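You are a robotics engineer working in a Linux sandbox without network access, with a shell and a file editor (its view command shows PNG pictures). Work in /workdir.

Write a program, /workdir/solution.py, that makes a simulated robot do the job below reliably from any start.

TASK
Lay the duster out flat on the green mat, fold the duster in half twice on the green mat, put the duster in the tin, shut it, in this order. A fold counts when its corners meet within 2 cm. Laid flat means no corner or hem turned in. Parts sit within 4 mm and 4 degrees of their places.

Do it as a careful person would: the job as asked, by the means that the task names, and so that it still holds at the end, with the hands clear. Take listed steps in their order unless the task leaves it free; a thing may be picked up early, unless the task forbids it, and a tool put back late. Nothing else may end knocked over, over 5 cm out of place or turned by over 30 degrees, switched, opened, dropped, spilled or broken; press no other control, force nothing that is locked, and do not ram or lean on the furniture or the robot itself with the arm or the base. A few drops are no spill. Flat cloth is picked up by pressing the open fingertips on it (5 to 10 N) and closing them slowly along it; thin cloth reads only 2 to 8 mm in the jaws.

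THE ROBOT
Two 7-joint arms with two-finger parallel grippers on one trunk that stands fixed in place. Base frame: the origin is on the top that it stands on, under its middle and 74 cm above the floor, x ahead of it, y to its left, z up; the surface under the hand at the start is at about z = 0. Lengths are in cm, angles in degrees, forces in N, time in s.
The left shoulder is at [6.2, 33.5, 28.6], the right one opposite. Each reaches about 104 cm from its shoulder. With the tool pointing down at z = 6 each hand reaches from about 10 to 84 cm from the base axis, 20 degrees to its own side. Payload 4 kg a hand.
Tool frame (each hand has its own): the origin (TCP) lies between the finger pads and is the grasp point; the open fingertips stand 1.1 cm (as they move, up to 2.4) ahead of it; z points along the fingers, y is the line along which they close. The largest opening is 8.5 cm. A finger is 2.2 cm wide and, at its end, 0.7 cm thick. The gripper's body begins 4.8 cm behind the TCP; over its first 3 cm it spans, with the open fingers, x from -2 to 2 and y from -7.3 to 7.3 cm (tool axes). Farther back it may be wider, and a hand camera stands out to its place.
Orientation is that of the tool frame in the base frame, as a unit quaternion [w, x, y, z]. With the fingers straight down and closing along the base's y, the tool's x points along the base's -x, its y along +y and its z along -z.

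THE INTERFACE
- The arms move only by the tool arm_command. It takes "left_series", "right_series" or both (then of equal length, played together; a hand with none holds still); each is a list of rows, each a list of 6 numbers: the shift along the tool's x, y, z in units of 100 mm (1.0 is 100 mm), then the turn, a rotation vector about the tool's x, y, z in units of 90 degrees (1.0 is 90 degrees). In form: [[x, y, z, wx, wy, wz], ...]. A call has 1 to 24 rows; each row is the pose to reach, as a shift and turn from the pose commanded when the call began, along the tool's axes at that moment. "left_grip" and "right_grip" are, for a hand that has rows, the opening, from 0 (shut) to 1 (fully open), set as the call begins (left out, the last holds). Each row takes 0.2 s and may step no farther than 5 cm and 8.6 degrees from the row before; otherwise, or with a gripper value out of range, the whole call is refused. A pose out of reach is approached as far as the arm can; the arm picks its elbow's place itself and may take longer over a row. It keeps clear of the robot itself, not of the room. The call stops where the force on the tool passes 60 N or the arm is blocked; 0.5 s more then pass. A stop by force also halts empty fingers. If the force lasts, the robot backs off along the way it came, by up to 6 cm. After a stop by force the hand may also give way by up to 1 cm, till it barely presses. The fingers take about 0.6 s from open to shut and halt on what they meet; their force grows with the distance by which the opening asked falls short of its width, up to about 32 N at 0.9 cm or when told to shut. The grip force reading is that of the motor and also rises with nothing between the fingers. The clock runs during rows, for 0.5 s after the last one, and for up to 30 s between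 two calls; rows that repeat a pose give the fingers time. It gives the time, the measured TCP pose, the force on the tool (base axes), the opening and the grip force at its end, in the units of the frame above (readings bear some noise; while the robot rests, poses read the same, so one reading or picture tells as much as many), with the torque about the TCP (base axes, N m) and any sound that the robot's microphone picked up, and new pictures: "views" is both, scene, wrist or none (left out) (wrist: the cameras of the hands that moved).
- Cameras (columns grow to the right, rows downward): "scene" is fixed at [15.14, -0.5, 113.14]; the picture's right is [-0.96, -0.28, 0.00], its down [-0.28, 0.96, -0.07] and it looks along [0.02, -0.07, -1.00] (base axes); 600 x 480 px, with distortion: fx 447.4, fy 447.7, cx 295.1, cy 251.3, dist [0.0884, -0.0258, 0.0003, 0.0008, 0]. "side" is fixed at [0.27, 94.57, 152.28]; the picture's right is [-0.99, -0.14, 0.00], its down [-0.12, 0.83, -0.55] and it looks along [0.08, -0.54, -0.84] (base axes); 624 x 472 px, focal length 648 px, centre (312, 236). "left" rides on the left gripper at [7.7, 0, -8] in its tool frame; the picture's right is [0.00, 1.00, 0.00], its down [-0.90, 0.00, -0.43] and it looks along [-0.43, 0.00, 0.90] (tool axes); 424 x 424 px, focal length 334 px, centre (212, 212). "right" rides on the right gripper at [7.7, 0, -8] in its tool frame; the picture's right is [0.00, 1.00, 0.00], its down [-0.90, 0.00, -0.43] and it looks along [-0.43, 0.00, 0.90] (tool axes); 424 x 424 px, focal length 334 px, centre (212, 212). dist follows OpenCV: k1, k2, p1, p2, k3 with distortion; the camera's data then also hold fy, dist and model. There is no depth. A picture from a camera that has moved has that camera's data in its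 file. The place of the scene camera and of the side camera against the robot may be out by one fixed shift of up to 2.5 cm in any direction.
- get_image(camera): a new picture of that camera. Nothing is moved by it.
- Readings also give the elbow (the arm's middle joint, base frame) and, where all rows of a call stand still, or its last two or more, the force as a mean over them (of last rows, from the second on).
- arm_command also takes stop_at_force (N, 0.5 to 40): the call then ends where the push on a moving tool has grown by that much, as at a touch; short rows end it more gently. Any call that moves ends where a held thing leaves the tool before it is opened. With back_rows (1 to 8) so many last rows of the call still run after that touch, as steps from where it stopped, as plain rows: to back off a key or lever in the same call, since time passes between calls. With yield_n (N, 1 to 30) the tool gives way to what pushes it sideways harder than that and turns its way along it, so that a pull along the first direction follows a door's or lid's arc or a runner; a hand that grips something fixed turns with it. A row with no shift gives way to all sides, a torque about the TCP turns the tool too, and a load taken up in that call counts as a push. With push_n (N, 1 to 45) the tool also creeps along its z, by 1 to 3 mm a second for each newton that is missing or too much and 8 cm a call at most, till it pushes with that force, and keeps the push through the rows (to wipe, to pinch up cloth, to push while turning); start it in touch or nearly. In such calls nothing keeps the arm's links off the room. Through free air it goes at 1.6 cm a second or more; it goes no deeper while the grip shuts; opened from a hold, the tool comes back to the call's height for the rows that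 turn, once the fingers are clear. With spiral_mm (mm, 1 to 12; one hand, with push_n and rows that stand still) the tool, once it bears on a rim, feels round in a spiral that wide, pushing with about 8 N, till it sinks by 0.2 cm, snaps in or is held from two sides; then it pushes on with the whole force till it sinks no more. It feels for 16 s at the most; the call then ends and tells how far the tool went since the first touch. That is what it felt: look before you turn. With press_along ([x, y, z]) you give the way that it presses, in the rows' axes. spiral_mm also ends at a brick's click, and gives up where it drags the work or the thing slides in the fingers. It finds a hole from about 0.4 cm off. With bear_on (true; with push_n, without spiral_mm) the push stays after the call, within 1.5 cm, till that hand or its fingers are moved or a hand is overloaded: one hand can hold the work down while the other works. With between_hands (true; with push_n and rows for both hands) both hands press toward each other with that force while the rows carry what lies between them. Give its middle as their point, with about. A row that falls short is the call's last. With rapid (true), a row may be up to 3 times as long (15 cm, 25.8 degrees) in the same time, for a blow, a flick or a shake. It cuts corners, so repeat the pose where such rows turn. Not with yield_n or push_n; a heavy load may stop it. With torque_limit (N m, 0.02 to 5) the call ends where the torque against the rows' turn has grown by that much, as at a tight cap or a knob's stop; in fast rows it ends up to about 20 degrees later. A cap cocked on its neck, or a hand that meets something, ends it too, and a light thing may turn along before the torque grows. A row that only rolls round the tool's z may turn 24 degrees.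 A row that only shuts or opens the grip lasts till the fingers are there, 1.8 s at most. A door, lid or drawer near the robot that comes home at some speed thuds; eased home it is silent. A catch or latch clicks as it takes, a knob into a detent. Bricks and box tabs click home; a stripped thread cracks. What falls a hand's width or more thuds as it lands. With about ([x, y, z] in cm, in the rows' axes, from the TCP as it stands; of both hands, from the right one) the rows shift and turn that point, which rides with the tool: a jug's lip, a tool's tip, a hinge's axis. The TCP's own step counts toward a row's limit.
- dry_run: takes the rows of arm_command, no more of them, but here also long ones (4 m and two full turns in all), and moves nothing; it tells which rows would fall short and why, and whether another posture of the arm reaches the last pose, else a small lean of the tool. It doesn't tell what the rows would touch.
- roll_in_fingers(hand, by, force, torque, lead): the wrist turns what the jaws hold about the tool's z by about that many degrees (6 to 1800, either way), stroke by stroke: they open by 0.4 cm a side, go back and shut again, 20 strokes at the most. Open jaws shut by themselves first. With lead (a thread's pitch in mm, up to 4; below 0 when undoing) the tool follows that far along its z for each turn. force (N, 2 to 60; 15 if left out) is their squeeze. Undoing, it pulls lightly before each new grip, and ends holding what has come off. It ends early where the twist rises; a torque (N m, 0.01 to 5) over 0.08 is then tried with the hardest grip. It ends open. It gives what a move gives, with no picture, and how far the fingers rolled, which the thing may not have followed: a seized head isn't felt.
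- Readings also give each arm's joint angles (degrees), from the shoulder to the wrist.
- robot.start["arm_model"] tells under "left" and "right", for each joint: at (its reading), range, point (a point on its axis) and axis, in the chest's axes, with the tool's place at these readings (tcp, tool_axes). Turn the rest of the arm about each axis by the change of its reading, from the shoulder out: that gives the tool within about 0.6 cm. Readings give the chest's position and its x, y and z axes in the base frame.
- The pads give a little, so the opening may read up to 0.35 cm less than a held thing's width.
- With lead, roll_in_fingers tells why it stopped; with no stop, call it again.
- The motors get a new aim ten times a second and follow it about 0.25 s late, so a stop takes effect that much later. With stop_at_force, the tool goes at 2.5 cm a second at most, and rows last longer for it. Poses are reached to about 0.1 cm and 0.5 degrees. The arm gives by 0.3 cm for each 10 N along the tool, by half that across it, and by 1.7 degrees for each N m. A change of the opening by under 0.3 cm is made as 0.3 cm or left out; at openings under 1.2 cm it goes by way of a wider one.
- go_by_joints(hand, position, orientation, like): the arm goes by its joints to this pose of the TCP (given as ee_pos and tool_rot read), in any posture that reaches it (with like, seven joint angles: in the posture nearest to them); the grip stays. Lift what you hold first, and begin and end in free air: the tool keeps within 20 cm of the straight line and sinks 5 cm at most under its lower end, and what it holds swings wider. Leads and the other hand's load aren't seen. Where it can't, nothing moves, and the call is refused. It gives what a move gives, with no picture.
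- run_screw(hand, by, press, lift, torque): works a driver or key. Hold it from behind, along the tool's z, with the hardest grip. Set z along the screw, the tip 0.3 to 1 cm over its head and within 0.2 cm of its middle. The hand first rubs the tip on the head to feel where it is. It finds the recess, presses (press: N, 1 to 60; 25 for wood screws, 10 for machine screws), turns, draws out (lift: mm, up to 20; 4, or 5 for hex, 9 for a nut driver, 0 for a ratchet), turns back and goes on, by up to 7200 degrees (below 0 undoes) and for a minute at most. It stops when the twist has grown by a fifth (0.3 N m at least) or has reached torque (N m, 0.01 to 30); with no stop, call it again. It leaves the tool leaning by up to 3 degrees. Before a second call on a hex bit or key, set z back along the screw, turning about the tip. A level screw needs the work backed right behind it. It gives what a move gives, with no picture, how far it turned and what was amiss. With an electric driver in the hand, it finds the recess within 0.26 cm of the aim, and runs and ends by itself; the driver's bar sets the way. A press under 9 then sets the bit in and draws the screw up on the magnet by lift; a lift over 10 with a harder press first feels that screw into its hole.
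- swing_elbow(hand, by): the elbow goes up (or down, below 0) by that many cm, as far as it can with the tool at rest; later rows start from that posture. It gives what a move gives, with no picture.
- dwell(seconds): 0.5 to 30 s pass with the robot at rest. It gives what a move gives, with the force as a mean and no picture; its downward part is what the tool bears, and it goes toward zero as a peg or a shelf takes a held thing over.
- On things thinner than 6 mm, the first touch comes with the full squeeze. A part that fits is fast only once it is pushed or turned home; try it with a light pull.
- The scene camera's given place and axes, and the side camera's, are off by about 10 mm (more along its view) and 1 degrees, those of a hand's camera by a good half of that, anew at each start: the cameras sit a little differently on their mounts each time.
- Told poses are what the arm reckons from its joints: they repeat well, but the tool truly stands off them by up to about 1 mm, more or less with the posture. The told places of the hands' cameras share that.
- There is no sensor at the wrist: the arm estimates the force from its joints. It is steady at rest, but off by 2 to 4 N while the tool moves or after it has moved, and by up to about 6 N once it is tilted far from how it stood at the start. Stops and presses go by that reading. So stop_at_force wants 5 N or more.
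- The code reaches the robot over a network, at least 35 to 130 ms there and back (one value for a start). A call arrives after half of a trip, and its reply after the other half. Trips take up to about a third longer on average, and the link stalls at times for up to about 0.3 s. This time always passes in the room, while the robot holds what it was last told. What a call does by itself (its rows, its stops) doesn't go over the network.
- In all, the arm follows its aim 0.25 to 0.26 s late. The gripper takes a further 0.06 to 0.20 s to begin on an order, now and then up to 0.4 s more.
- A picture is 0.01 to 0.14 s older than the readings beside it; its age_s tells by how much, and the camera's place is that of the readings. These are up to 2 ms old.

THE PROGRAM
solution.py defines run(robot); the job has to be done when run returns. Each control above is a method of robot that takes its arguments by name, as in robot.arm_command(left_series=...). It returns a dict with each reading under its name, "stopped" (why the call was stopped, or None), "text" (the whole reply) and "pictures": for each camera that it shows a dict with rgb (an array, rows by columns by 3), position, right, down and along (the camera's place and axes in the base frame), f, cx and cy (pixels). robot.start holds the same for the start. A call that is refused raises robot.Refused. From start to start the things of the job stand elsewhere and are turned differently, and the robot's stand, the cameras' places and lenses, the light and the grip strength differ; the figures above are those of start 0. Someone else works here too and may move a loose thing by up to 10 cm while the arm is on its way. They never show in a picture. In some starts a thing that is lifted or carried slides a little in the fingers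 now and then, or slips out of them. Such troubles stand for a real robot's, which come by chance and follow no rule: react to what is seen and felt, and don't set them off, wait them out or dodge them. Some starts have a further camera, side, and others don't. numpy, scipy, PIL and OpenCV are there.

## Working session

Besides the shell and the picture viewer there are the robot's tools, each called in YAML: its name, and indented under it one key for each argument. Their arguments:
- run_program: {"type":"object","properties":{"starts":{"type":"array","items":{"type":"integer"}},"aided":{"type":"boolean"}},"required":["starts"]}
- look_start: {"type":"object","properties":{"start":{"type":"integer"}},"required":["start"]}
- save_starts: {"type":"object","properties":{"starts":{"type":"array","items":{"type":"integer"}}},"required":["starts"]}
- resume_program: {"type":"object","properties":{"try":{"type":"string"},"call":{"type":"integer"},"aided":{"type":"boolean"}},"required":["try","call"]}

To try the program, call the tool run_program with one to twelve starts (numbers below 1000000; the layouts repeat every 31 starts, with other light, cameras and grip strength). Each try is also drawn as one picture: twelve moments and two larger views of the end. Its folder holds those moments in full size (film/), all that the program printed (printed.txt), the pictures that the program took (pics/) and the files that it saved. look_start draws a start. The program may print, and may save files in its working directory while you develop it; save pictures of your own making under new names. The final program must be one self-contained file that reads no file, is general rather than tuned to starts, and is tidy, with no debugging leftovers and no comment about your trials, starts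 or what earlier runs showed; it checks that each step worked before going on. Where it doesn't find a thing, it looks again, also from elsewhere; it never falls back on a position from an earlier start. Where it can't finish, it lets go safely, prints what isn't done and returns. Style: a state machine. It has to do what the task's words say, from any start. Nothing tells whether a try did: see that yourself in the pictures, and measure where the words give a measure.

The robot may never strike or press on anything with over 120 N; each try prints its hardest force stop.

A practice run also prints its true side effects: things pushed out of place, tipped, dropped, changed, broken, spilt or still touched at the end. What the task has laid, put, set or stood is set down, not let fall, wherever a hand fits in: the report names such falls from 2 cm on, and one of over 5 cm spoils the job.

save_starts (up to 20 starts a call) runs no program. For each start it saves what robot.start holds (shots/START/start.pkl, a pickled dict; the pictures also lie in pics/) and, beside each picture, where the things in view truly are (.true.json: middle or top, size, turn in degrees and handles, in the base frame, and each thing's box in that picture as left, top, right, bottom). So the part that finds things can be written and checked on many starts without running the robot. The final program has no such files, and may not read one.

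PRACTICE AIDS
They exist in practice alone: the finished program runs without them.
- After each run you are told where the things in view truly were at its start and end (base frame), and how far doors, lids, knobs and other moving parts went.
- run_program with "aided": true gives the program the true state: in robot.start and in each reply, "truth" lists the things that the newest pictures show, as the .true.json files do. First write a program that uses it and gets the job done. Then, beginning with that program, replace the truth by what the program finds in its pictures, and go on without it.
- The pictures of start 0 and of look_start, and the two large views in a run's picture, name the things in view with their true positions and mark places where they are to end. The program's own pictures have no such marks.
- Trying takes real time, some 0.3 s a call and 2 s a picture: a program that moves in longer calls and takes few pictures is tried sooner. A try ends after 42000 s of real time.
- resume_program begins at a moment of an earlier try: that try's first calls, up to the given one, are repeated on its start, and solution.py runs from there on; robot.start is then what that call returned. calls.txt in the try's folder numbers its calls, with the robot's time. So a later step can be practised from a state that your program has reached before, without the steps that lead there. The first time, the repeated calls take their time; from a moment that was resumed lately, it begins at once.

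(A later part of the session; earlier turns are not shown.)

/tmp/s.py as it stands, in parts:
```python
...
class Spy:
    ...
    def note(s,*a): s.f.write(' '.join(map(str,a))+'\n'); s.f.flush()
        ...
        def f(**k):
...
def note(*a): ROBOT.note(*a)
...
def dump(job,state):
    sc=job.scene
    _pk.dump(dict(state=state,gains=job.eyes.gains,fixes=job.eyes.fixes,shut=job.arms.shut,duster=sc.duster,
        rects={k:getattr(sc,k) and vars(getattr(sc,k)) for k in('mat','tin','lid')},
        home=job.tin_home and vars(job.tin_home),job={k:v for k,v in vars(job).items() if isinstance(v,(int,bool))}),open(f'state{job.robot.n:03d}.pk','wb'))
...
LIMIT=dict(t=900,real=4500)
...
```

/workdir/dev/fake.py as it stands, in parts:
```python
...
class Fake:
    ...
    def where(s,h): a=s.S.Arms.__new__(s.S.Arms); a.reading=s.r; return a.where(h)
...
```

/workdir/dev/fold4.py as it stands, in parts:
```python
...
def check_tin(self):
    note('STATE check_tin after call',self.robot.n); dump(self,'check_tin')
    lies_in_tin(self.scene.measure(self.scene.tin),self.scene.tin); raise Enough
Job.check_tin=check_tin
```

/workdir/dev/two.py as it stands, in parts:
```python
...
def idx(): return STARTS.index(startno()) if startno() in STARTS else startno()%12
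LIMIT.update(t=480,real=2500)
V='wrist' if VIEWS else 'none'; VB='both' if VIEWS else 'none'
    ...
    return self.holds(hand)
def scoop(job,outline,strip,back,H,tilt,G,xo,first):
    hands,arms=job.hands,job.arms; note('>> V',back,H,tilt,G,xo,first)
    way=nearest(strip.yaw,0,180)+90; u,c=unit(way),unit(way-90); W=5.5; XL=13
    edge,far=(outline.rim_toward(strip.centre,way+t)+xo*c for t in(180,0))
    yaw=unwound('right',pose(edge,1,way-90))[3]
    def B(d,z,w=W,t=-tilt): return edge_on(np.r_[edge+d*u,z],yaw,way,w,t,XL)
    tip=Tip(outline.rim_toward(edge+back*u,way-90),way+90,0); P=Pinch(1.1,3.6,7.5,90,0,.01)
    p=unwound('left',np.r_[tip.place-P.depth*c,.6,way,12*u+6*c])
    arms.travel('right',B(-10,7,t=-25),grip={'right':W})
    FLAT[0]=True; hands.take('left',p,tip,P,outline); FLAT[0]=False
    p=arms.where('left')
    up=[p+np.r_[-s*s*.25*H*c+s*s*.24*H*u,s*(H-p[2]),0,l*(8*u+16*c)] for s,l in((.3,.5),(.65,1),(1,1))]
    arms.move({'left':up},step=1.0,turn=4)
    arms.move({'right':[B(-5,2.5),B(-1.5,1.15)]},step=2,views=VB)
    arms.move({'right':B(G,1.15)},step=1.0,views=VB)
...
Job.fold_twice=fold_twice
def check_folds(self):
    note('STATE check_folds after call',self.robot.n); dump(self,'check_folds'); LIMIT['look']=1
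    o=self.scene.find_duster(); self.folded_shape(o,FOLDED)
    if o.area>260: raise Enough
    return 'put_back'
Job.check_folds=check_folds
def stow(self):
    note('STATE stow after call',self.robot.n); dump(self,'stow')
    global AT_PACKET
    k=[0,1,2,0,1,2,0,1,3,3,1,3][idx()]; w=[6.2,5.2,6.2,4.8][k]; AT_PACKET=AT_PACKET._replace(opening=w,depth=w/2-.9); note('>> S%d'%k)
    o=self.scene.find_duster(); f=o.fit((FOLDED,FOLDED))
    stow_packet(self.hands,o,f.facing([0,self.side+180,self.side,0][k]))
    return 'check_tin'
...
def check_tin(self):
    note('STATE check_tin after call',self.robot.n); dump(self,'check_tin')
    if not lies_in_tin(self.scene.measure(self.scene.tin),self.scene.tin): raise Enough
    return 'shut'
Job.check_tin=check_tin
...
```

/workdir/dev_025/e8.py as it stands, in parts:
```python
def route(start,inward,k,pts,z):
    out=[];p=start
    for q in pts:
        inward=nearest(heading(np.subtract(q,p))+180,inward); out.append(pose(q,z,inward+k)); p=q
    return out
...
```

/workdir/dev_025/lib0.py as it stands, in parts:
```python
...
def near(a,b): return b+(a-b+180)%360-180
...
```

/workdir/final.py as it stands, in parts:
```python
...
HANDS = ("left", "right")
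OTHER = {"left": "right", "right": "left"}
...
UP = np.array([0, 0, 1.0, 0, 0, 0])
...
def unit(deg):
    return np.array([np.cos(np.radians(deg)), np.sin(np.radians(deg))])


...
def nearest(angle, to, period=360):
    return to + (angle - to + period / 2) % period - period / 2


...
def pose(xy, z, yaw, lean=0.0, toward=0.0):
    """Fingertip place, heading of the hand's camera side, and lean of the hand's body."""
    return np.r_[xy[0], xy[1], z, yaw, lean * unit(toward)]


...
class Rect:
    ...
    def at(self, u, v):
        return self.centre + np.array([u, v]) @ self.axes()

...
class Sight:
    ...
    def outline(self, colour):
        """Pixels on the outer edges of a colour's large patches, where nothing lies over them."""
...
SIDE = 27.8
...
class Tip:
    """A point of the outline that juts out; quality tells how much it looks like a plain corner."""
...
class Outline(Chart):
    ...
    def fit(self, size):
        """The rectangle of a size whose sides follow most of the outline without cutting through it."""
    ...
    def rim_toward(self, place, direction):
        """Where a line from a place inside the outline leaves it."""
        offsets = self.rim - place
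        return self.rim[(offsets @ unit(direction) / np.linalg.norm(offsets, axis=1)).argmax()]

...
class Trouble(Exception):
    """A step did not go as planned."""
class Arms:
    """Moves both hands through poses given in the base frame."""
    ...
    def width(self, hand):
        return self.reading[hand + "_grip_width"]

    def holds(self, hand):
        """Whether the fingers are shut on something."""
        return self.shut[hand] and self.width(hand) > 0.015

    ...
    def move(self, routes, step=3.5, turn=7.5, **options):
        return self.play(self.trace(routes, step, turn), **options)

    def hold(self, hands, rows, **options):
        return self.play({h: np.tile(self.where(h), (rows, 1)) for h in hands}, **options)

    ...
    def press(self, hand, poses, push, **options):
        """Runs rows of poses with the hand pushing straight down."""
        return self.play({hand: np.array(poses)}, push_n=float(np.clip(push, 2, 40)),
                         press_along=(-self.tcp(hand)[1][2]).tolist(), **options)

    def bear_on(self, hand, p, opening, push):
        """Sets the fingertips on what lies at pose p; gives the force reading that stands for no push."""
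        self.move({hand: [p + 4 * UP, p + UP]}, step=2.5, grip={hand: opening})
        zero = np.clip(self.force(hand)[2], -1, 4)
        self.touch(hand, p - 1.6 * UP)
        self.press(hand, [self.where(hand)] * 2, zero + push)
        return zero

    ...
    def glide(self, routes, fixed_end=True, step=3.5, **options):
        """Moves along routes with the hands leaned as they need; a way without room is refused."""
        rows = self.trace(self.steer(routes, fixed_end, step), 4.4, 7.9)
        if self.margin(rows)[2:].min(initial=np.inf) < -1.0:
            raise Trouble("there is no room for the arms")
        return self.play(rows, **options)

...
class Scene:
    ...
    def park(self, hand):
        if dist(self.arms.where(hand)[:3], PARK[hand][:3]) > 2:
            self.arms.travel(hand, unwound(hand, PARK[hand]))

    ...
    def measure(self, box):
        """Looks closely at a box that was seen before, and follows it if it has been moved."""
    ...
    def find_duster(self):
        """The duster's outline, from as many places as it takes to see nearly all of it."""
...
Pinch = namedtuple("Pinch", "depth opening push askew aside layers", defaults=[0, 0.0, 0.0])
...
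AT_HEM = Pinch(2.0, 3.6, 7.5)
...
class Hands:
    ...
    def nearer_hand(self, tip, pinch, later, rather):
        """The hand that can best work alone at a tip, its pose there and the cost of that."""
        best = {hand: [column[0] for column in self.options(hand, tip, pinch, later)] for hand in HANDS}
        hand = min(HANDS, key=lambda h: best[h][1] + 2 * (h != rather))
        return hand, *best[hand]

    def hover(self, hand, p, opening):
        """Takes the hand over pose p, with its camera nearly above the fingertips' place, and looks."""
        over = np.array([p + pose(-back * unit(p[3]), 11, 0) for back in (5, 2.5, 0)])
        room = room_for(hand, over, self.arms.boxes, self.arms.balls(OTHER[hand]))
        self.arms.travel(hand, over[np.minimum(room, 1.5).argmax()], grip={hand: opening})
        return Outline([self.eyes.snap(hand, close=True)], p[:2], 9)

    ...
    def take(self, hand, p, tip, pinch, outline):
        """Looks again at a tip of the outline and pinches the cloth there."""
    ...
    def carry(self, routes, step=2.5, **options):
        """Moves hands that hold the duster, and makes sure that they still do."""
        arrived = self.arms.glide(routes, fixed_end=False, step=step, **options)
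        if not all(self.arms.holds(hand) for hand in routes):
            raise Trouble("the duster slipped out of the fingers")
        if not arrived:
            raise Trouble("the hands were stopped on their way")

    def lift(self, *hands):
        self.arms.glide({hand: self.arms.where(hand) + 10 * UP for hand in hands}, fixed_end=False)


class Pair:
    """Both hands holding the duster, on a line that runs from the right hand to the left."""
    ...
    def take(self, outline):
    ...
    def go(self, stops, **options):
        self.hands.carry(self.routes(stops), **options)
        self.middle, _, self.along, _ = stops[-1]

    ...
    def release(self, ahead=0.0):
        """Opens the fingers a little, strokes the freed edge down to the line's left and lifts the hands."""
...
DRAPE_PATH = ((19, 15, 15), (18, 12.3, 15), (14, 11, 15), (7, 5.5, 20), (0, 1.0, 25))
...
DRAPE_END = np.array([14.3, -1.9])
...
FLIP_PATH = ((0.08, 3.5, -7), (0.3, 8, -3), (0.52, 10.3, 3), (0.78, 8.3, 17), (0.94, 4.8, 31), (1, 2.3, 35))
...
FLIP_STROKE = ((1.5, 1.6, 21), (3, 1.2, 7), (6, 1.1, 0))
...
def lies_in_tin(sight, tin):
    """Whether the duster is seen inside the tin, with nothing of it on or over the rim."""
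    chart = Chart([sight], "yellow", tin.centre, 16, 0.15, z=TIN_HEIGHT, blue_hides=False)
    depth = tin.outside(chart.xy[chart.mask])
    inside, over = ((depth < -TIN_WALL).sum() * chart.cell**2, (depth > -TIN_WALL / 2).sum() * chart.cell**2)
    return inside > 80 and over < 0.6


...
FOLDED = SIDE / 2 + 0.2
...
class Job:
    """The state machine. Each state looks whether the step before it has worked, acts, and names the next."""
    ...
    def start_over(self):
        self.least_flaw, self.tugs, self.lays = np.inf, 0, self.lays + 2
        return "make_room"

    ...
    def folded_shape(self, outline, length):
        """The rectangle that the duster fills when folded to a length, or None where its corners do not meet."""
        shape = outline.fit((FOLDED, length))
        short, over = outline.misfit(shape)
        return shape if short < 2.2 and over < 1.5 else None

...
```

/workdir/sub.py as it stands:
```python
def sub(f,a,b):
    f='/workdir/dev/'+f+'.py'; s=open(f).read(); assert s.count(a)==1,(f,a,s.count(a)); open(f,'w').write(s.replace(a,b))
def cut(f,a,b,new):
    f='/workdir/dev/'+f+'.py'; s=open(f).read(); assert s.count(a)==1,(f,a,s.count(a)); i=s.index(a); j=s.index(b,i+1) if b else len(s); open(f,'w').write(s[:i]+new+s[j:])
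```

View /workdir/m.png

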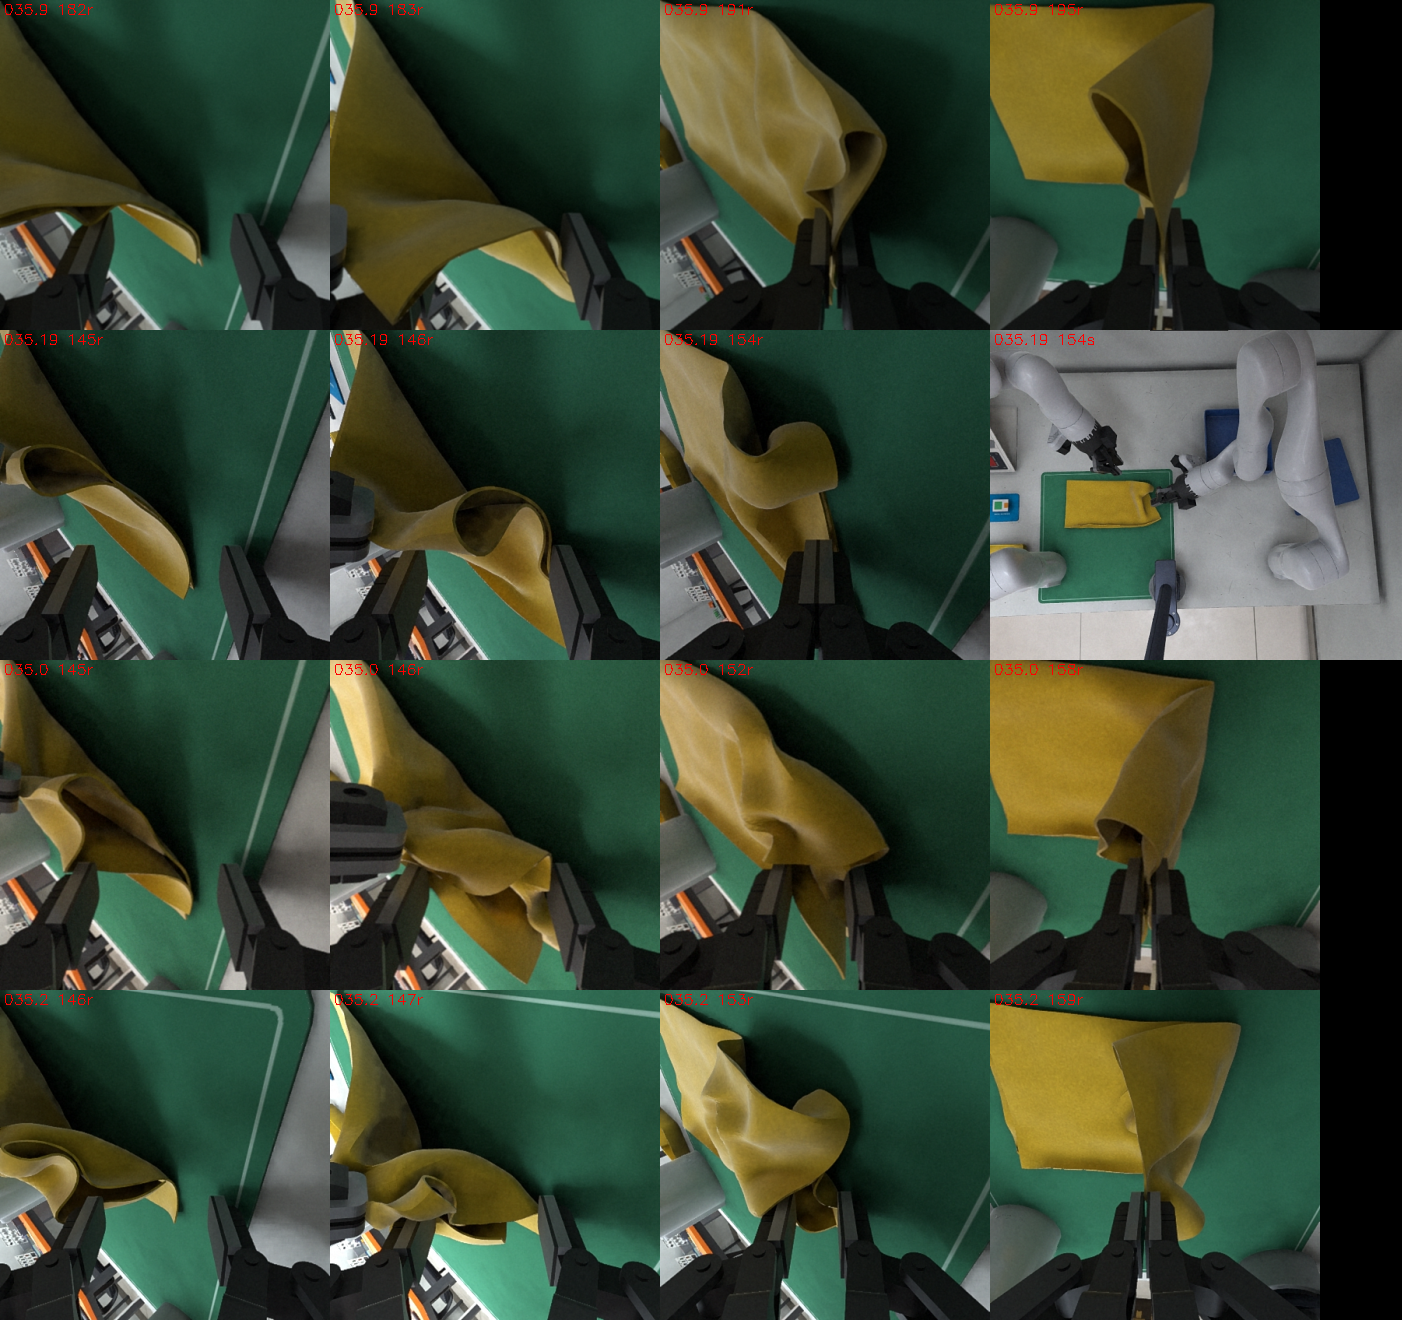

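```bash
cd /workdir && cp dev/two.py dev/tri.py && python3 - <<'E'
from sub import *
cut('tri',"STARTS=","def idx","STARTS=[int(s) for s in '0 1 2 3 4 5 7 21 14 9 19 6 8 10 12 13 16 17 18 20 22 24 25 26'.split()]\n")
sub('tri',"def scoop(job,outline,strip,back,H,tilt,G,xo,first):","def scoop(job,outline,strip,back,H,style,G,xo,first,tilt=45):")
sub('tri',"note('>> V',back,H,tilt,G,xo,first)","note('>> V2',back,H,style,G,xo,first)")
sub('tri',"P=Pinch(1.1,3.6,7.5,90,0,.01)","P=[Pinch(1.1,3.6,7.5,90,0,.01),Pinch(.8,3.0,6,90,0,.01),Pinch(1.3,3.0,6.5,90)][style]")
cut('tri',"VAR={","def check_folds","""def vflip(job,outline,strip,off,opening,flop,dx,top):
    hands,arms=job.hands,job.arms; note('>> V1',off,opening,flop,dx,top); way=nearest(strip.yaw,0,180)-90; c=unit(way+90)
    P=Pinch(opening/2-.8,opening,9,90,0,.28); mid=strip.centre-off*c
    tip=Tip(outline.rim_toward(mid,way+180),way,0); end=outline.rim_toward(mid,way)-flop*unit(way)+dx*c
    hand,p,_=hands.nearer_hand(tip,P,[(end,0)],'left'); job.scene.park(OTHER[hand])
    keep=Arms.pinch; Arms.pinch=pinch31
    try: hands.take(hand,p,tip,P,outline)
    finally: Arms.pinch=keep
    p=arms.where(hand); route=[pose(p[:2]+s*(end-p[:2]),min(z,top),p[3],l,way) for s,z,l in FLIP_PATH]
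    for part in(route[:2],route[2:4],route[4:]): hands.carry({hand:part},step=1.5,views=VB)
    arms.hold([hand],3,grip={hand:2.6},views=V)
    arms.glide({hand:[pose(end+d*unit(way),z,p[3],l,way) for d,z,l in FLIP_STROKE]},fixed_end=False,step=1.2)
    hands.lift(hand); job.scene.duster=strip.centre+7*unit(way); job.side=way; return True
def saddle(job,outline,strip,lean,land,slide,push):
    hands,arms,mat=job.hands,job.arms,job.scene.mat; note('>> V3',lean,land,slide,push)
    along=nearest(strip.yaw,0,180); u=unit(along); near,far=(outline.rim_toward(strip.centre,along+t) for t in(180,0))
    END=DRAPE_END+[0,-3]
    later={h:[(mat.at(*END+[0,s*5.5]),mat.yaw+90-along)] for h,s in zip(HANDS,(1,-1))}
    pair=Pair(hands,{'right':Tip(near,along,0),'left':Tip(far,along+180,0)},dict.fromkeys(HANDS,AT_HEM),later)
    yaw=nearest(along,pair.poses['right'][3],180); take=hands.take; r=np.radians(lean)
    def special(hand,p,tip,P,o):
        if hand=='left': return take(hand,p,tip,P,o)
        close=hands.hover(hand,pose(near+u,.5,yaw),3.6); seen=close.rim_toward(near+2*u,along+180); note('edge',near.round(2),seen.round(2))
        e=near+((seen-near)@u)*u; p=pose(e+(land+1.1*np.cos(r))*u,.4+1.1*np.sin(r),yaw,lean,along+180)
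        zero=arms.bear_on(hand,p,3.6,push); arms.hold([hand],1,views=V)
        if slide: arms.press(hand,[arms.where(hand)+pose(s*slide*u,0,0) for s in(.25,.5,.75,1,1)],zero+push,views=V)
        for w,f in((2.5,push),(1.4,push),(.5,4)): arms.press(hand,[arms.where(hand)]*3,zero+f,grip={hand:w},views=V)
        arms.press(hand,[arms.where(hand)+pose(.15*u,0,0)]*3,zero+3,grip={hand:0}); arms.hold([hand],1)
        arms.move({hand:arms.where(hand)+.6*UP},views=V); note('== pinch -> saddle',arms.width(hand))
        if not arms.holds(hand): raise Trouble('no saddle')
    hands.take=special; pair.apart=0
    try: pair.take(outline)
    finally: del hands.take
    pair.apart=max(pair.apart,16)
    pair.go([(pair.middle,15,pair.along,0)]); pair.go([(mat.at(*END-[9,0]),15,mat.yaw+50,-5)])
    pair.go([(mat.at(*END-[b,0]),z+.3*(b==0),mat.yaw+90,-l) for b,z,l in DRAPE_PATH],step=2.0)
    pair.release(); job.scene.duster=mat.at(*END-[5,0]); job.side=180; return True
VAR=[(scoop,2,8.5,0,3,-1,1),(vflip,1.5,4.4,4.6,-.4,11),(saddle,28,-.2,1.0,7),(scoop,2,8.5,1,3,-1,1),(vflip,2.7,4.4,4.6,-.4,11),(saddle,28,.3,.6,7),
     (scoop,2,8.5,2,3,-1,1),(vflip,1.5,3.6,3.8,-.4,11),(saddle,22,0,1.3,7),(scoop,3.2,9,1,3,-1,1),(vflip,0,3.6,3.8,-.4,11),(scoop,2,7.5,1,3,-.5,1),
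     (scoop,2,8.5,1,3,-1,0),(vflip,1.5,4.4,4.6,-.4,7),(saddle,28,-.4,1.4,5),(scoop,3.2,9,0,3,-1,1),(vflip,0,4.4,4.6,-.4,11),(saddle,28,.3,0,7),
     (scoop,3.2,9,2,3,-1,1),(vflip,2.7,3.6,3.8,-.4,11),(saddle,22,-.2,1.0,9),(scoop,2,9.5,1,2.6,-1,1),(vflip,1.5,5.4,5.6,-.4,11),(scoop,2,7.5,2,3,-.5,0)]
def fold_twice(self):
    note('STATE fold_twice after call',self.robot.n); dump(self,'fold_twice'); f,*a=VAR[idx()]
    for k in range(2):
        o=self.scene.find_duster(); strip=self.folded_shape(o,SIDE)
        if strip is None and k==0: return self.start_over()
        LIMIT.update(t=self.arms.reading['time']+220,real=3500)
        if f(self,o,strip or o.fit((FOLDED,SIDE)),*a): break
        a=[2,9.5,0,3,-1,1]
    else: return 'done'
    return 'check_folds'
Job.fold_twice=fold_twice
""")
sub('tri',"k=[0,1,2,0,1,2,0,1,3,3,1,3][idx()];","k=2 if idx() in(0,9,15,4,16) else 1;")
sub('tri',"if not lies_in_tin(self.scene.measure(self.scene.tin),self.scene.tin): raise Enough\n    return 'shut'","lies_in_tin(self.scene.measure(self.scene.tin),self.scene.tin); raise Enough")
sub('tri',"    return 'put_back'\nJob.check_folds","    return 'stow'\nJob.check_folds")
sub('tri',"    o=self.scene.find_duster(); f=o.fit((FOLDED,FOLDED))\n","    o=self.last; f=o.fit((FOLDED,FOLDED))\n")
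sub('tri',"o=self.scene.find_duster(); self.folded_shape(o,FOLDED)\n","o=self.last=self.scene.find_duster(); self.folded_shape(o,FOLDED)\n")
sub('tri',"LIMIT.update(t=480,real=2500)","LIMIT.update(t=480,real=2400)")
E
sh mk.sh tri; for n in 2 14 1 0; do V=1 python3 dev/fake.py $n 24 15 0 14 27.8 2>&1 | cut -c1-200 | tail -3; grep -A90 ">> V" runs/fake_start$n/log.txt | grep "margin\|pinch ->\|REF" | cut -c1-150; done
```

```text
30 0 -1.3 [('r', [38, -23, 2, 111, 0, 0], -1.3, 13)]
30 1 -1.3 [('r', [38, -23, 2, 111, 0, 0], -1.3, 13)]
sim 94 cpu 6
  margin 6.4 at 15 of 16 {'right': [13.0, 15.0, 12.0, 0.0, 0.0, 0.0]}
  margin 4.7 at 6 of 7 {'right': [18.0, 15.0, 2.0, 0.0, -28.0, -0.0]}
== pinch -> saddle 1.2
  margin 2.5 at 12 of 14 {'left': [27.0, 15.0, 11.0, 0.0, 4.0, 0.0]}
  margin 0.5 at 3 of 5 {'left': [29.0, 15.0, 1.0, 0.0, 4.0, 0.0]}
  margin 0.6 at 0 of 6 {'left': [29.0, 15.0, -1.0, 0.0, 4.0, 0.0]}
  margin 0.8 at 0 of 2 {'left': [29.0, 15.0, 0.0, 0.0, 4.0, 0.0]}
  margin 0.8 at 0 of 3 {'left': [29.0, 15.0, 0.0, 0.0, 4.0, 0.0]}
  margin 0.8 at 0 of 3 {'left': [29.0, 15.0, 0.0, 0.0, 4.0, 0.0]}
  margin 0.9 at 0 of 3 {'left': [29.0, 15.0, 0.0, 0.0, 4.0, 0.0]}
  margin 0.9 at 0 of 1 {'left': [29.0, 15.0, 0.0, 0.0, 4.0, 0.0]}
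  margin 0.8 at 0 of 1 {'left': [29.0, 15.0, 1.0, 0.0, 4.0, 0.0]}
  margin 1.4 at 0 of 7 {'left': [29.0, 15.0, 15.0, 0.0, 24.0, 0.0], 'right': [19.0, 15.0, 15.0, 0.0, -16.0, -0.0]}
  margin 2.2 at 8 of 12 {'left': [24.0, 16.0, 15.0, 50.0, 22.0, 17.0], 'right': [17.0, 8.0, 15.0, 50.0, -6.0, -15.0]}
  margin 2.0 at 8 of 23 {'left': [29.0, 17.0, 1.0, 90.0, 33.0, 24.0], 'right': [29.0, 7.0, 1.0, 90.0, 25.0, -16.0]}
58 0 -0.7 [('l', [29, 15, 2, 5, 7, -2], 5.3, 13), ('r', [19, 15, 2, 0, -22, 0], 5.5, 32)]
58 1 0.1 [('l', [29, 15, 2, 10, 9, -4], 6.0, 16), ('r', [19, 15, 3, 0, -21, 0], 6.3, 33)]
sim 94 cpu 6
  margin 6.4 at 7 of 8 {'right': [13.0, 15.0, 12.0, 0.0, 0.0, 0.0]}
== pinch -> saddle 1.2
  margin 2.1 at 6 of 14 {'left': [29.0, 15.0, 11.0, 0.0, 4.0, 0.0]}
  margin -1.5 at 4 of 5 {'left': [29.0, 15.0, 1.0, 0.0, 4.0, 0.0]}
  margin -1.4 at 0 of 6 {'left': [29.0, 15.0, -1.0, 0.0, 4.0, 0.0]}
  margin -1.2 at 0 of 2 {'left': [29.0, 15.0, 0.0, 0.0, 4.0, 0.0]}
  margin -1.2 at 0 of 3 {'left': [29.0, 15.0, 0.0, 0.0, 4.0, 0.0]}
  margin -1.2 at 0 of 3 {'left': [29.0, 15.0, 0.0, 0.0, 4.0, 0.0]}
  margin -1.0 at 0 of 3 {'left': [29.0, 15.0, 0.0, 0.0, 4.0, 0.0]}
  margin -1.0 at 0 of 1 {'left': [29.0, 15.0, 0.0, 0.0, 4.0, 0.0]}
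  margin -1.2 at 0 of 1 {'left': [29.0, 15.0, 1.0, 0.0, 4.0, 0.0]}
  margin -0.7 at 0 of 8 {'left': [29.0, 15.0, 15.0, 20.0, 24.0, -8.0], 'right': [19.0, 15.0, 15.0, 0.0, -16.0, 0.0]}
  margin 2.5 at 5 of 8 {'left': [23.0, 16.0, 15.0, 50.0, 30.0, 9.0], 'right': [17.0, 8.0, 15.0, 50.0, -6.0, -15.0]}
  margin 2.1 at 9 of 25 {'left': [29.0, 17.0, 1.0, 110.0, 33.0, 24.0], 'right': [29.0, 7.0, 1.0, 90.0, 25.0, -16.0]}
30 0 -1.3 [('r', [45, -6, 2, 90, 0, 0], -1.3, 30)]
30 1 -1.3 [('r', [45, -6, 2, 90, 0, 0], -1.3, 30)]
sim 77 cpu 5
  margin 2.8 at 13 of 14 {'right': [20.0, 28.0, 11.0, 0.0, 2.0, 0.0]}
== pinch -> True
  margin 5.2 at 0 of 8 {'right': [22.0, 20.0, 8.0, 0.0, -0.0, 3.0]}
  margin 5.2 at 7 of 8 {'right': [22.0, 10.0, 8.0, 0.0, 0.0, -17.0]}
  margin 4.2 at 1 of 8 {'right': [22.0, -0.0, 1.0, 0.0, 0.0, 0.0]}
54 4 0.4 [('l', [28, 4, 5, 90, 22, 20], 7.3, 22)]
54 5 0.3 [('l', [28, 4, 4, 90, 22, 20], 6.4, 23)]
sim 97 cpu 5
  margin 2.5 at 10 of 11 {'right': [23.0, -6.0, 8.0, 3.0, 13.0, -25.0]}
  margin 3.7 at 17 of 18 {'left': [30.0, 1.0, 12.0, 90.0, 6.0, 12.0]}
  margin 4.7 at 0 of 11 {'left': [26.0, 5.0, 8.0, 90.0, 22.0, 20.0]}
  margin 0.6 at 3 of 6 {'right': [23.0, 2.0, 3.0, 5.0, 14.0, -44.0]}
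  margin -1.1 at 4 of 5 {'right': [23.0, 6.0, 3.0, 5.0, 14.0, -44.0]}
  margin -0.6 at 0 of 3 {'right': [23.0, 6.0, 2.0, 5.0, 14.0, -44.0]}
  margin -0.1 at 0 of 3 {'right': [23.0, 5.0, 2.0, 5.0, 14.0, -44.0]}
  margin 0.3 at 0 of 3 {'right': [23.0, 5.0, 2.0, 5.0, 14.0, -44.0]}
  margin 0.6 at 0 of 3 {'right': [23.0, 4.0, 1.0, 5.0, 14.0, -44.0]}
  margin 0.3 at 1 of 7 {'left': [28.0, 3.0, 3.0, 90.0, 22.0, 20.0]}
  margin 0.5 at 0 of 2 {'left': [28.0, 3.0, 3.0, 90.0, 22.0, 20.0]}
== pinch -> scooped 1.2
  margin 2.6 at 0 of 12 {'right': [23.0, 15.0, 10.0, 1.0, 13.0, -5.0]}
  margin 5.2 at 10 of 11 {'right': [23.0, 26.0, 2.0, -1.0, 13.0, 13.0]}
  margin 4.3 at 7 of 8 {'right': [23.0, 31.0, 1.0, 0.0, 0.0, 0.0]}
```

```bash
cd /workdir; ls; ls dev; wc -l dev/*.py; cat mk.sh; cat dev/tri.py
```

```text
__pycache__
cal1.pkl
cal31.pkl
cal35.pkl
cal4.pkl
cal8.pkl
common.py
dev
dev_016
dev_025
dev_028
dev_029
dev_030
dev_031
drift.py
e.py
e1.py
e2.py
f19.txt
f3.txt
ff.sh
final.py
k1.py
k2.py
k3.py
ld.py
lg.py
m.png
m0.png
m1.png
m2.png
mk.sh
mon.py
o.py
off.py
pics
runs
shots
show.py
show2.py
solution.py
st.py
start0
sub.py
t1.py
t10.py
t11.py
t12.py
t13.py
t14.py
t15.py
t16.py
t17.py
t18.py
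t2.py
t3.py
t4.py
t5.py
t6.py
t7.py
t8.py
t9.py
v.py
w.py
z.py
arms.py
cloth.py
core.py
eyes.py
fake.py
flat.py
fold.py
fold2.py
fold3.py
fold4.py
full.py
hands.py
lay1.py
lid1.py
main.py
old
sc1.py
sc2.py
scene.py
sight.py
spy.py
tin.py
tri.py
two.py
x3.py
   223 dev/arms.py
   121 dev/cloth.py
   229 dev/core.py
    51 dev/eyes.py
    91 dev/fake.py
   151 dev/flat.py
    45 dev/fold.py
    60 dev/fold2.py
    40 dev/fold3.py
    47 dev/fold4.py
     1 dev/full.py
   146 dev/hands.py
    62 dev/lay1.py
    12 dev/lid1.py
   166 dev/main.py
    50 dev/sc1.py
    86 dev/sc2.py
   116 dev/scene.py
   191 dev/sight.py
    28 dev/spy.py
   130 dev/tin.py
   134 dev/tri.py
   100 dev/two.py
    68 dev/x3.py
  2348 total
cd /workdir/dev; cat core.py sight.py cloth.py arms.py eyes.py scene.py hands.py flat.py fold.py tin.py main.py > ../final.py
if [ -n "$1" ]; then cat ../final.py spy.py x3.py $1.py > ../solution.py; else cp ../final.py ../solution.py; fi; cd ..; python3 -m py_compile solution.py

STARTS=[int(s) for s in '0 1 2 3 4 5 7 21 14 9 19 6 8 10 12 13 16 17 18 20 22 24 25 26'.split()]
def idx(): return STARTS.index(startno()) if startno() in STARTS else startno()%12
LIMIT.update(t=480,real=2400)
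V='wrist' if VIEWS else 'none'; VB='both' if VIEWS else 'none'
def drawn_back(w): return 5.715-np.sqrt(5.715**2-max(w/2-.66,0)**2)
def edge_on(corner,yaw,inward,w,tilt,lean=0):
    R=Rot.from_rotvec(np.r_[unit(inward+90),0]*tilt,degrees=True)*Rot.from_rotvec(np.r_[unit(inward),0]*lean,degrees=True)
    b=R.apply([0,0,1]); P=corner-drawn_back(w)*b+w/2*R.apply(np.r_[unit(inward),0])
    p=pose(P,P[2],0,np.degrees(np.arccos(min(b[2],1))),heading(b))
    p[3]=nearest(heading(lean_matrix(p[None])[0].T@R.apply(np.r_[unit(yaw),0])),yaw); return p
FLAT=[False]
_tom=Arms.tilt_onto_mat
def tom(self,hand,across,push):
    if not FLAT[0]: return _tom(self,hand,across,push)
Arms.tilt_onto_mat=tom
def pinch31(self, hand, p, opening, push, inward=None, layers=0.33):
    def tilt(width): return pose((0, 0), 0, 0, -np.degrees(layers / (width + FINGER)), heading(across))
    across = unit(p[3] + 90) * np.sign(unit(p[3] + 90) @ unit(inward))
    zero = self.bear_on(hand, p + tilt(opening), opening, push)
    for width in np.linspace(opening, 1.4, 5)[1:]:
        row = self.where(hand) + pose(across * (self.width(hand) - width) / 2, 0, 0) + tilt(width) - tilt(self.width(hand))
        self.press(hand, [row] * 3, zero + push, grip={hand: width})
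    self.press(hand, [self.where(hand)] * 3, zero + 4, grip={hand: 0.5})
    self.press(hand, [self.where(hand) + pose(0.15 * unit(p[3]), 0, 0)] * 3, zero + 3, grip={hand: 0})
    self.hold([hand], 1); self.move({hand: self.where(hand) + 0.6 * UP}); note('== pinch ->',self.holds(hand))
    return self.holds(hand)
def scoop(job,outline,strip,back,H,style,G,xo,first,tilt=45):
    hands,arms=job.hands,job.arms; note('>> V2',back,H,style,G,xo,first)
    way=nearest(strip.yaw,0,180)+90; u,c=unit(way),unit(way-90); W=5.5; XL=13
    edge,far=(outline.rim_toward(strip.centre,way+t)+xo*c for t in(180,0))
    yaw=unwound('right',pose(edge,1,way-90))[3]
    def B(d,z,w=W,t=-tilt): return edge_on(np.r_[edge+d*u,z],yaw,way,w,t,XL)
    tip=Tip(outline.rim_toward(edge+back*u,way-90),way+90,0); P=[Pinch(1.1,3.6,7.5,90,0,.01),Pinch(.8,3.0,6,90,0,.01),Pinch(1.3,3.0,6.5,90)][style]
    p=unwound('left',np.r_[tip.place-P.depth*c,.6,way,12*u+6*c])
    arms.travel('right',B(-10,7,t=-25),grip={'right':W})
    FLAT[0]=True; hands.take('left',p,tip,P,outline); FLAT[0]=False
    p=arms.where('left')
    up=[p+np.r_[-s*s*.25*H*c+s*s*.24*H*u,s*(H-p[2]),0,l*(8*u+16*c)] for s,l in((.3,.5),(.65,1),(1,1))]
    arms.move({'left':up},step=1.0,turn=4)
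    arms.move({'right':[B(-5,2.5),B(-1.5,1.15)]},step=2,views=VB)
    arms.move({'right':B(G,1.15)},step=1.0,views=VB)
    def close(*ws):
        for w in ws: arms.play({'right':np.array([B(G,1.15,max(w,.3))]*3)},grip={'right':w},views=V if w==ws[-1] else 'none')
    close(*((4,2.5,1.2,0) if first else (4,2.5)))
    low=up[0].copy(); low[4:]=up[1][4:]
    arms.move({'left':[up[1],low]},step=1.0,turn=4)
    arms.hold(['left'],2,grip={'left':2.4}); arms.move({'left':[low+np.r_[c+u,2,0,0,0],low+np.r_[3*c+5*u,10,0,0,0]]})
    arms.hold(['right'],1,views=VB)
    if not first: close(1.2,0)
    note('== pinch -> scooped',arms.width('right'))
    job.scene.park('left')
    if arms.width('right')<.15:
        arms.play({'right':np.array([B(G,1.3,2.5)]*3)},grip={'right':2.5})
        arms.move({'right':[B(-2,1.5,2.5),B(-4,5,2.5,-35),B(-3,11,2.5,0)]},step=1.2); return False
    a=edge+G*u; end=far-(G+.4)*u; span=dist(a,end)
    route=[edge_on(np.r_[a+s*(end-a),1.1+z*span],yaw,way,.3,t,XL) for s,z,t in((.03,.12,-tilt+6),(.18,.3,-25),(.5,.41,-5),(.75,.35,8),(.92,.2,12),(1,.05,13))]
    arms.move({'right':route[:3]},step=1.5,turn=5,views=VB); arms.move({'right':route[3:]},step=1.5,views=VB)
    arms.hold(['right'],3,grip={'right':3.4},views=VB)
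    arms.move({'right':[pose(end+d*u,z,yaw,l,way) for d,z,l in((1.2,2.0,8),(2.7,1.6,2),(5.5,1.3,0))]},step=1.2,views=V)
    hands.lift('right'); job.scene.duster=strip.centre+7*u; job.side=way; return True
def vflip(job,outline,strip,off,opening,flop,dx,top):
    hands,arms=job.hands,job.arms; note('>> V1',off,opening,flop,dx,top); way=nearest(strip.yaw,0,180)-90; c=unit(way+90)
    P=Pinch(opening/2-.8,opening,9,90,0,.28); mid=strip.centre-off*c
    tip=Tip(outline.rim_toward(mid,way+180),way,0); end=outline.rim_toward(mid,way)-flop*unit(way)+dx*c
    hand,p,_=hands.nearer_hand(tip,P,[(end,0)],'left'); job.scene.park(OTHER[hand])
    keep=Arms.pinch; Arms.pinch=pinch31
    try: hands.take(hand,p,tip,P,outline)
    finally: Arms.pinch=keep
    p=arms.where(hand); route=[pose(p[:2]+s*(end-p[:2]),min(z,top),p[3],l,way) for s,z,l in FLIP_PATH]
    for part in(route[:2],route[2:4],route[4:]): hands.carry({hand:part},step=1.5,views=VB)
    arms.hold([hand],3,grip={hand:2.6},views=V)
    arms.glide({hand:[pose(end+d*unit(way),z,p[3],l,way) for d,z,l in FLIP_STROKE]},fixed_end=False,step=1.2)
    hands.lift(hand); job.scene.duster=strip.centre+7*unit(way); job.side=way; return True
def saddle(job,outline,strip,lean,land,slide,push):
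    hands,arms,mat=job.hands,job.arms,job.scene.mat; note('>> V3',lean,land,slide,push)
    along=nearest(strip.yaw,0,180); u=unit(along); near,far=(outline.rim_toward(strip.centre,along+t) for t in(180,0))
    END=DRAPE_END+[0,-3]
    later={h:[(mat.at(*END+[0,s*5.5]),mat.yaw+90-along)] for h,s in zip(HANDS,(1,-1))}
    pair=Pair(hands,{'right':Tip(near,along,0),'left':Tip(far,along+180,0)},dict.fromkeys(HANDS,AT_HEM),later)
    yaw=nearest(along,pair.poses['right'][3],180); take=hands.take; r=np.radians(lean)
    def special(hand,p,tip,P,o):
        if hand=='left': return take(hand,p,tip,P,o)
        close=hands.hover(hand,pose(near+u,.5,yaw),3.6); seen=close.rim_toward(near+2*u,along+180); note('edge',near.round(2),seen.round(2))
        e=near+((seen-near)@u)*u; p=pose(e+(land+1.1*np.cos(r))*u,.4+1.1*np.sin(r),yaw,lean,along+180)
        zero=arms.bear_on(hand,p,3.6,push); arms.hold([hand],1,views=V)
        if slide: arms.press(hand,[arms.where(hand)+pose(s*slide*u,0,0) for s in(.25,.5,.75,1,1)],zero+push,views=V)
        for w,f in((2.5,push),(1.4,push),(.5,4)): arms.press(hand,[arms.where(hand)]*3,zero+f,grip={hand:w},views=V)
        arms.press(hand,[arms.where(hand)+pose(.15*u,0,0)]*3,zero+3,grip={hand:0}); arms.hold([hand],1)
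        arms.move({hand:arms.where(hand)+.6*UP},views=V); note('== pinch -> saddle',arms.width(hand))
        if not arms.holds(hand): raise Trouble('no saddle')
    hands.take=special; pair.apart=0
    try: pair.take(outline)
    finally: del hands.take
    pair.apart=max(pair.apart,16)
    pair.go([(pair.middle,15,pair.along,0)]); pair.go([(mat.at(*END-[9,0]),15,mat.yaw+50,-5)])
    pair.go([(mat.at(*END-[b,0]),z+.3*(b==0),mat.yaw+90,-l) for b,z,l in DRAPE_PATH],step=2.0)
    pair.release(); job.scene.duster=mat.at(*END-[5,0]); job.side=180; return True
VAR=[(scoop,2,8.5,0,3,-1,1),(vflip,1.5,4.4,4.6,-.4,11),(saddle,28,-.2,1.0,7),(scoop,2,8.5,1,3,-1,1),(vflip,2.7,4.4,4.6,-.4,11),(saddle,28,.3,.6,7),
     (scoop,2,8.5,2,3,-1,1),(vflip,1.5,3.6,3.8,-.4,11),(saddle,22,0,1.3,7),(scoop,3.2,9,1,3,-1,1),(vflip,0,3.6,3.8,-.4,11),(scoop,2,7.5,1,3,-.5,1),
     (scoop,2,8.5,1,3,-1,0),(vflip,1.5,4.4,4.6,-.4,7),(saddle,28,-.4,1.4,5),(scoop,3.2,9,0,3,-1,1),(vflip,0,4.4,4.6,-.4,11),(saddle,28,.3,0,7),
     (scoop,3.2,9,2,3,-1,1),(vflip,2.7,3.6,3.8,-.4,11),(saddle,22,-.2,1.0,9),(scoop,2,9.5,1,2.6,-1,1),(vflip,1.5,5.4,5.6,-.4,11),(scoop,2,7.5,2,3,-.5,0)]
def fold_twice(self):
    note('STATE fold_twice after call',self.robot.n); dump(self,'fold_twice'); f,*a=VAR[idx()]
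    for k in range(2):
        o=self.scene.find_duster(); strip=self.folded_shape(o,SIDE)
        if strip is None and k==0: return self.start_over()
        LIMIT.update(t=self.arms.reading['time']+220,real=3500)
        if f(self,o,strip or o.fit((FOLDED,SIDE)),*a): break
        a=[2,9.5,0,3,-1,1]
    else: return 'done'
    return 'check_folds'
Job.fold_twice=fold_twice
def check_folds(self):
    note('STATE check_folds after call',self.robot.n); dump(self,'check_folds'); LIMIT['look']=1
    o=self.last=self.scene.find_duster(); self.folded_shape(o,FOLDED)
    if o.area>260: raise Enough
    return 'stow'
Job.check_folds=check_folds
def stow(self):
    note('STATE stow after call',self.robot.n); dump(self,'stow')
    global AT_PACKET
    k=2 if idx() in(0,9,15,4,16) else 1; w=[6.2,5.2,6.2,4.8][k]; AT_PACKET=AT_PACKET._replace(opening=w,depth=w/2-.9); note('>> S%d'%k)
    o=self.last; f=o.fit((FOLDED,FOLDED))
    stow_packet(self.hands,o,f.facing([0,self.side+180,self.side,0][k]))
    return 'check_tin'
Job.stow=stow
def check_tin(self):
    note('STATE check_tin after call',self.robot.n); dump(self,'check_tin')
    lies_in_tin(self.scene.measure(self.scene.tin),self.scene.tin); raise Enough
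Job.check_tin=check_tin
if os.environ.get('V'):
    def run(robot):
        job=begin(robot); job.find_things(); job.make_room(); job.scene.duster=np.array([24,15.]); job.fold_twice(); job.scene.duster=np.array([24,15.])
```

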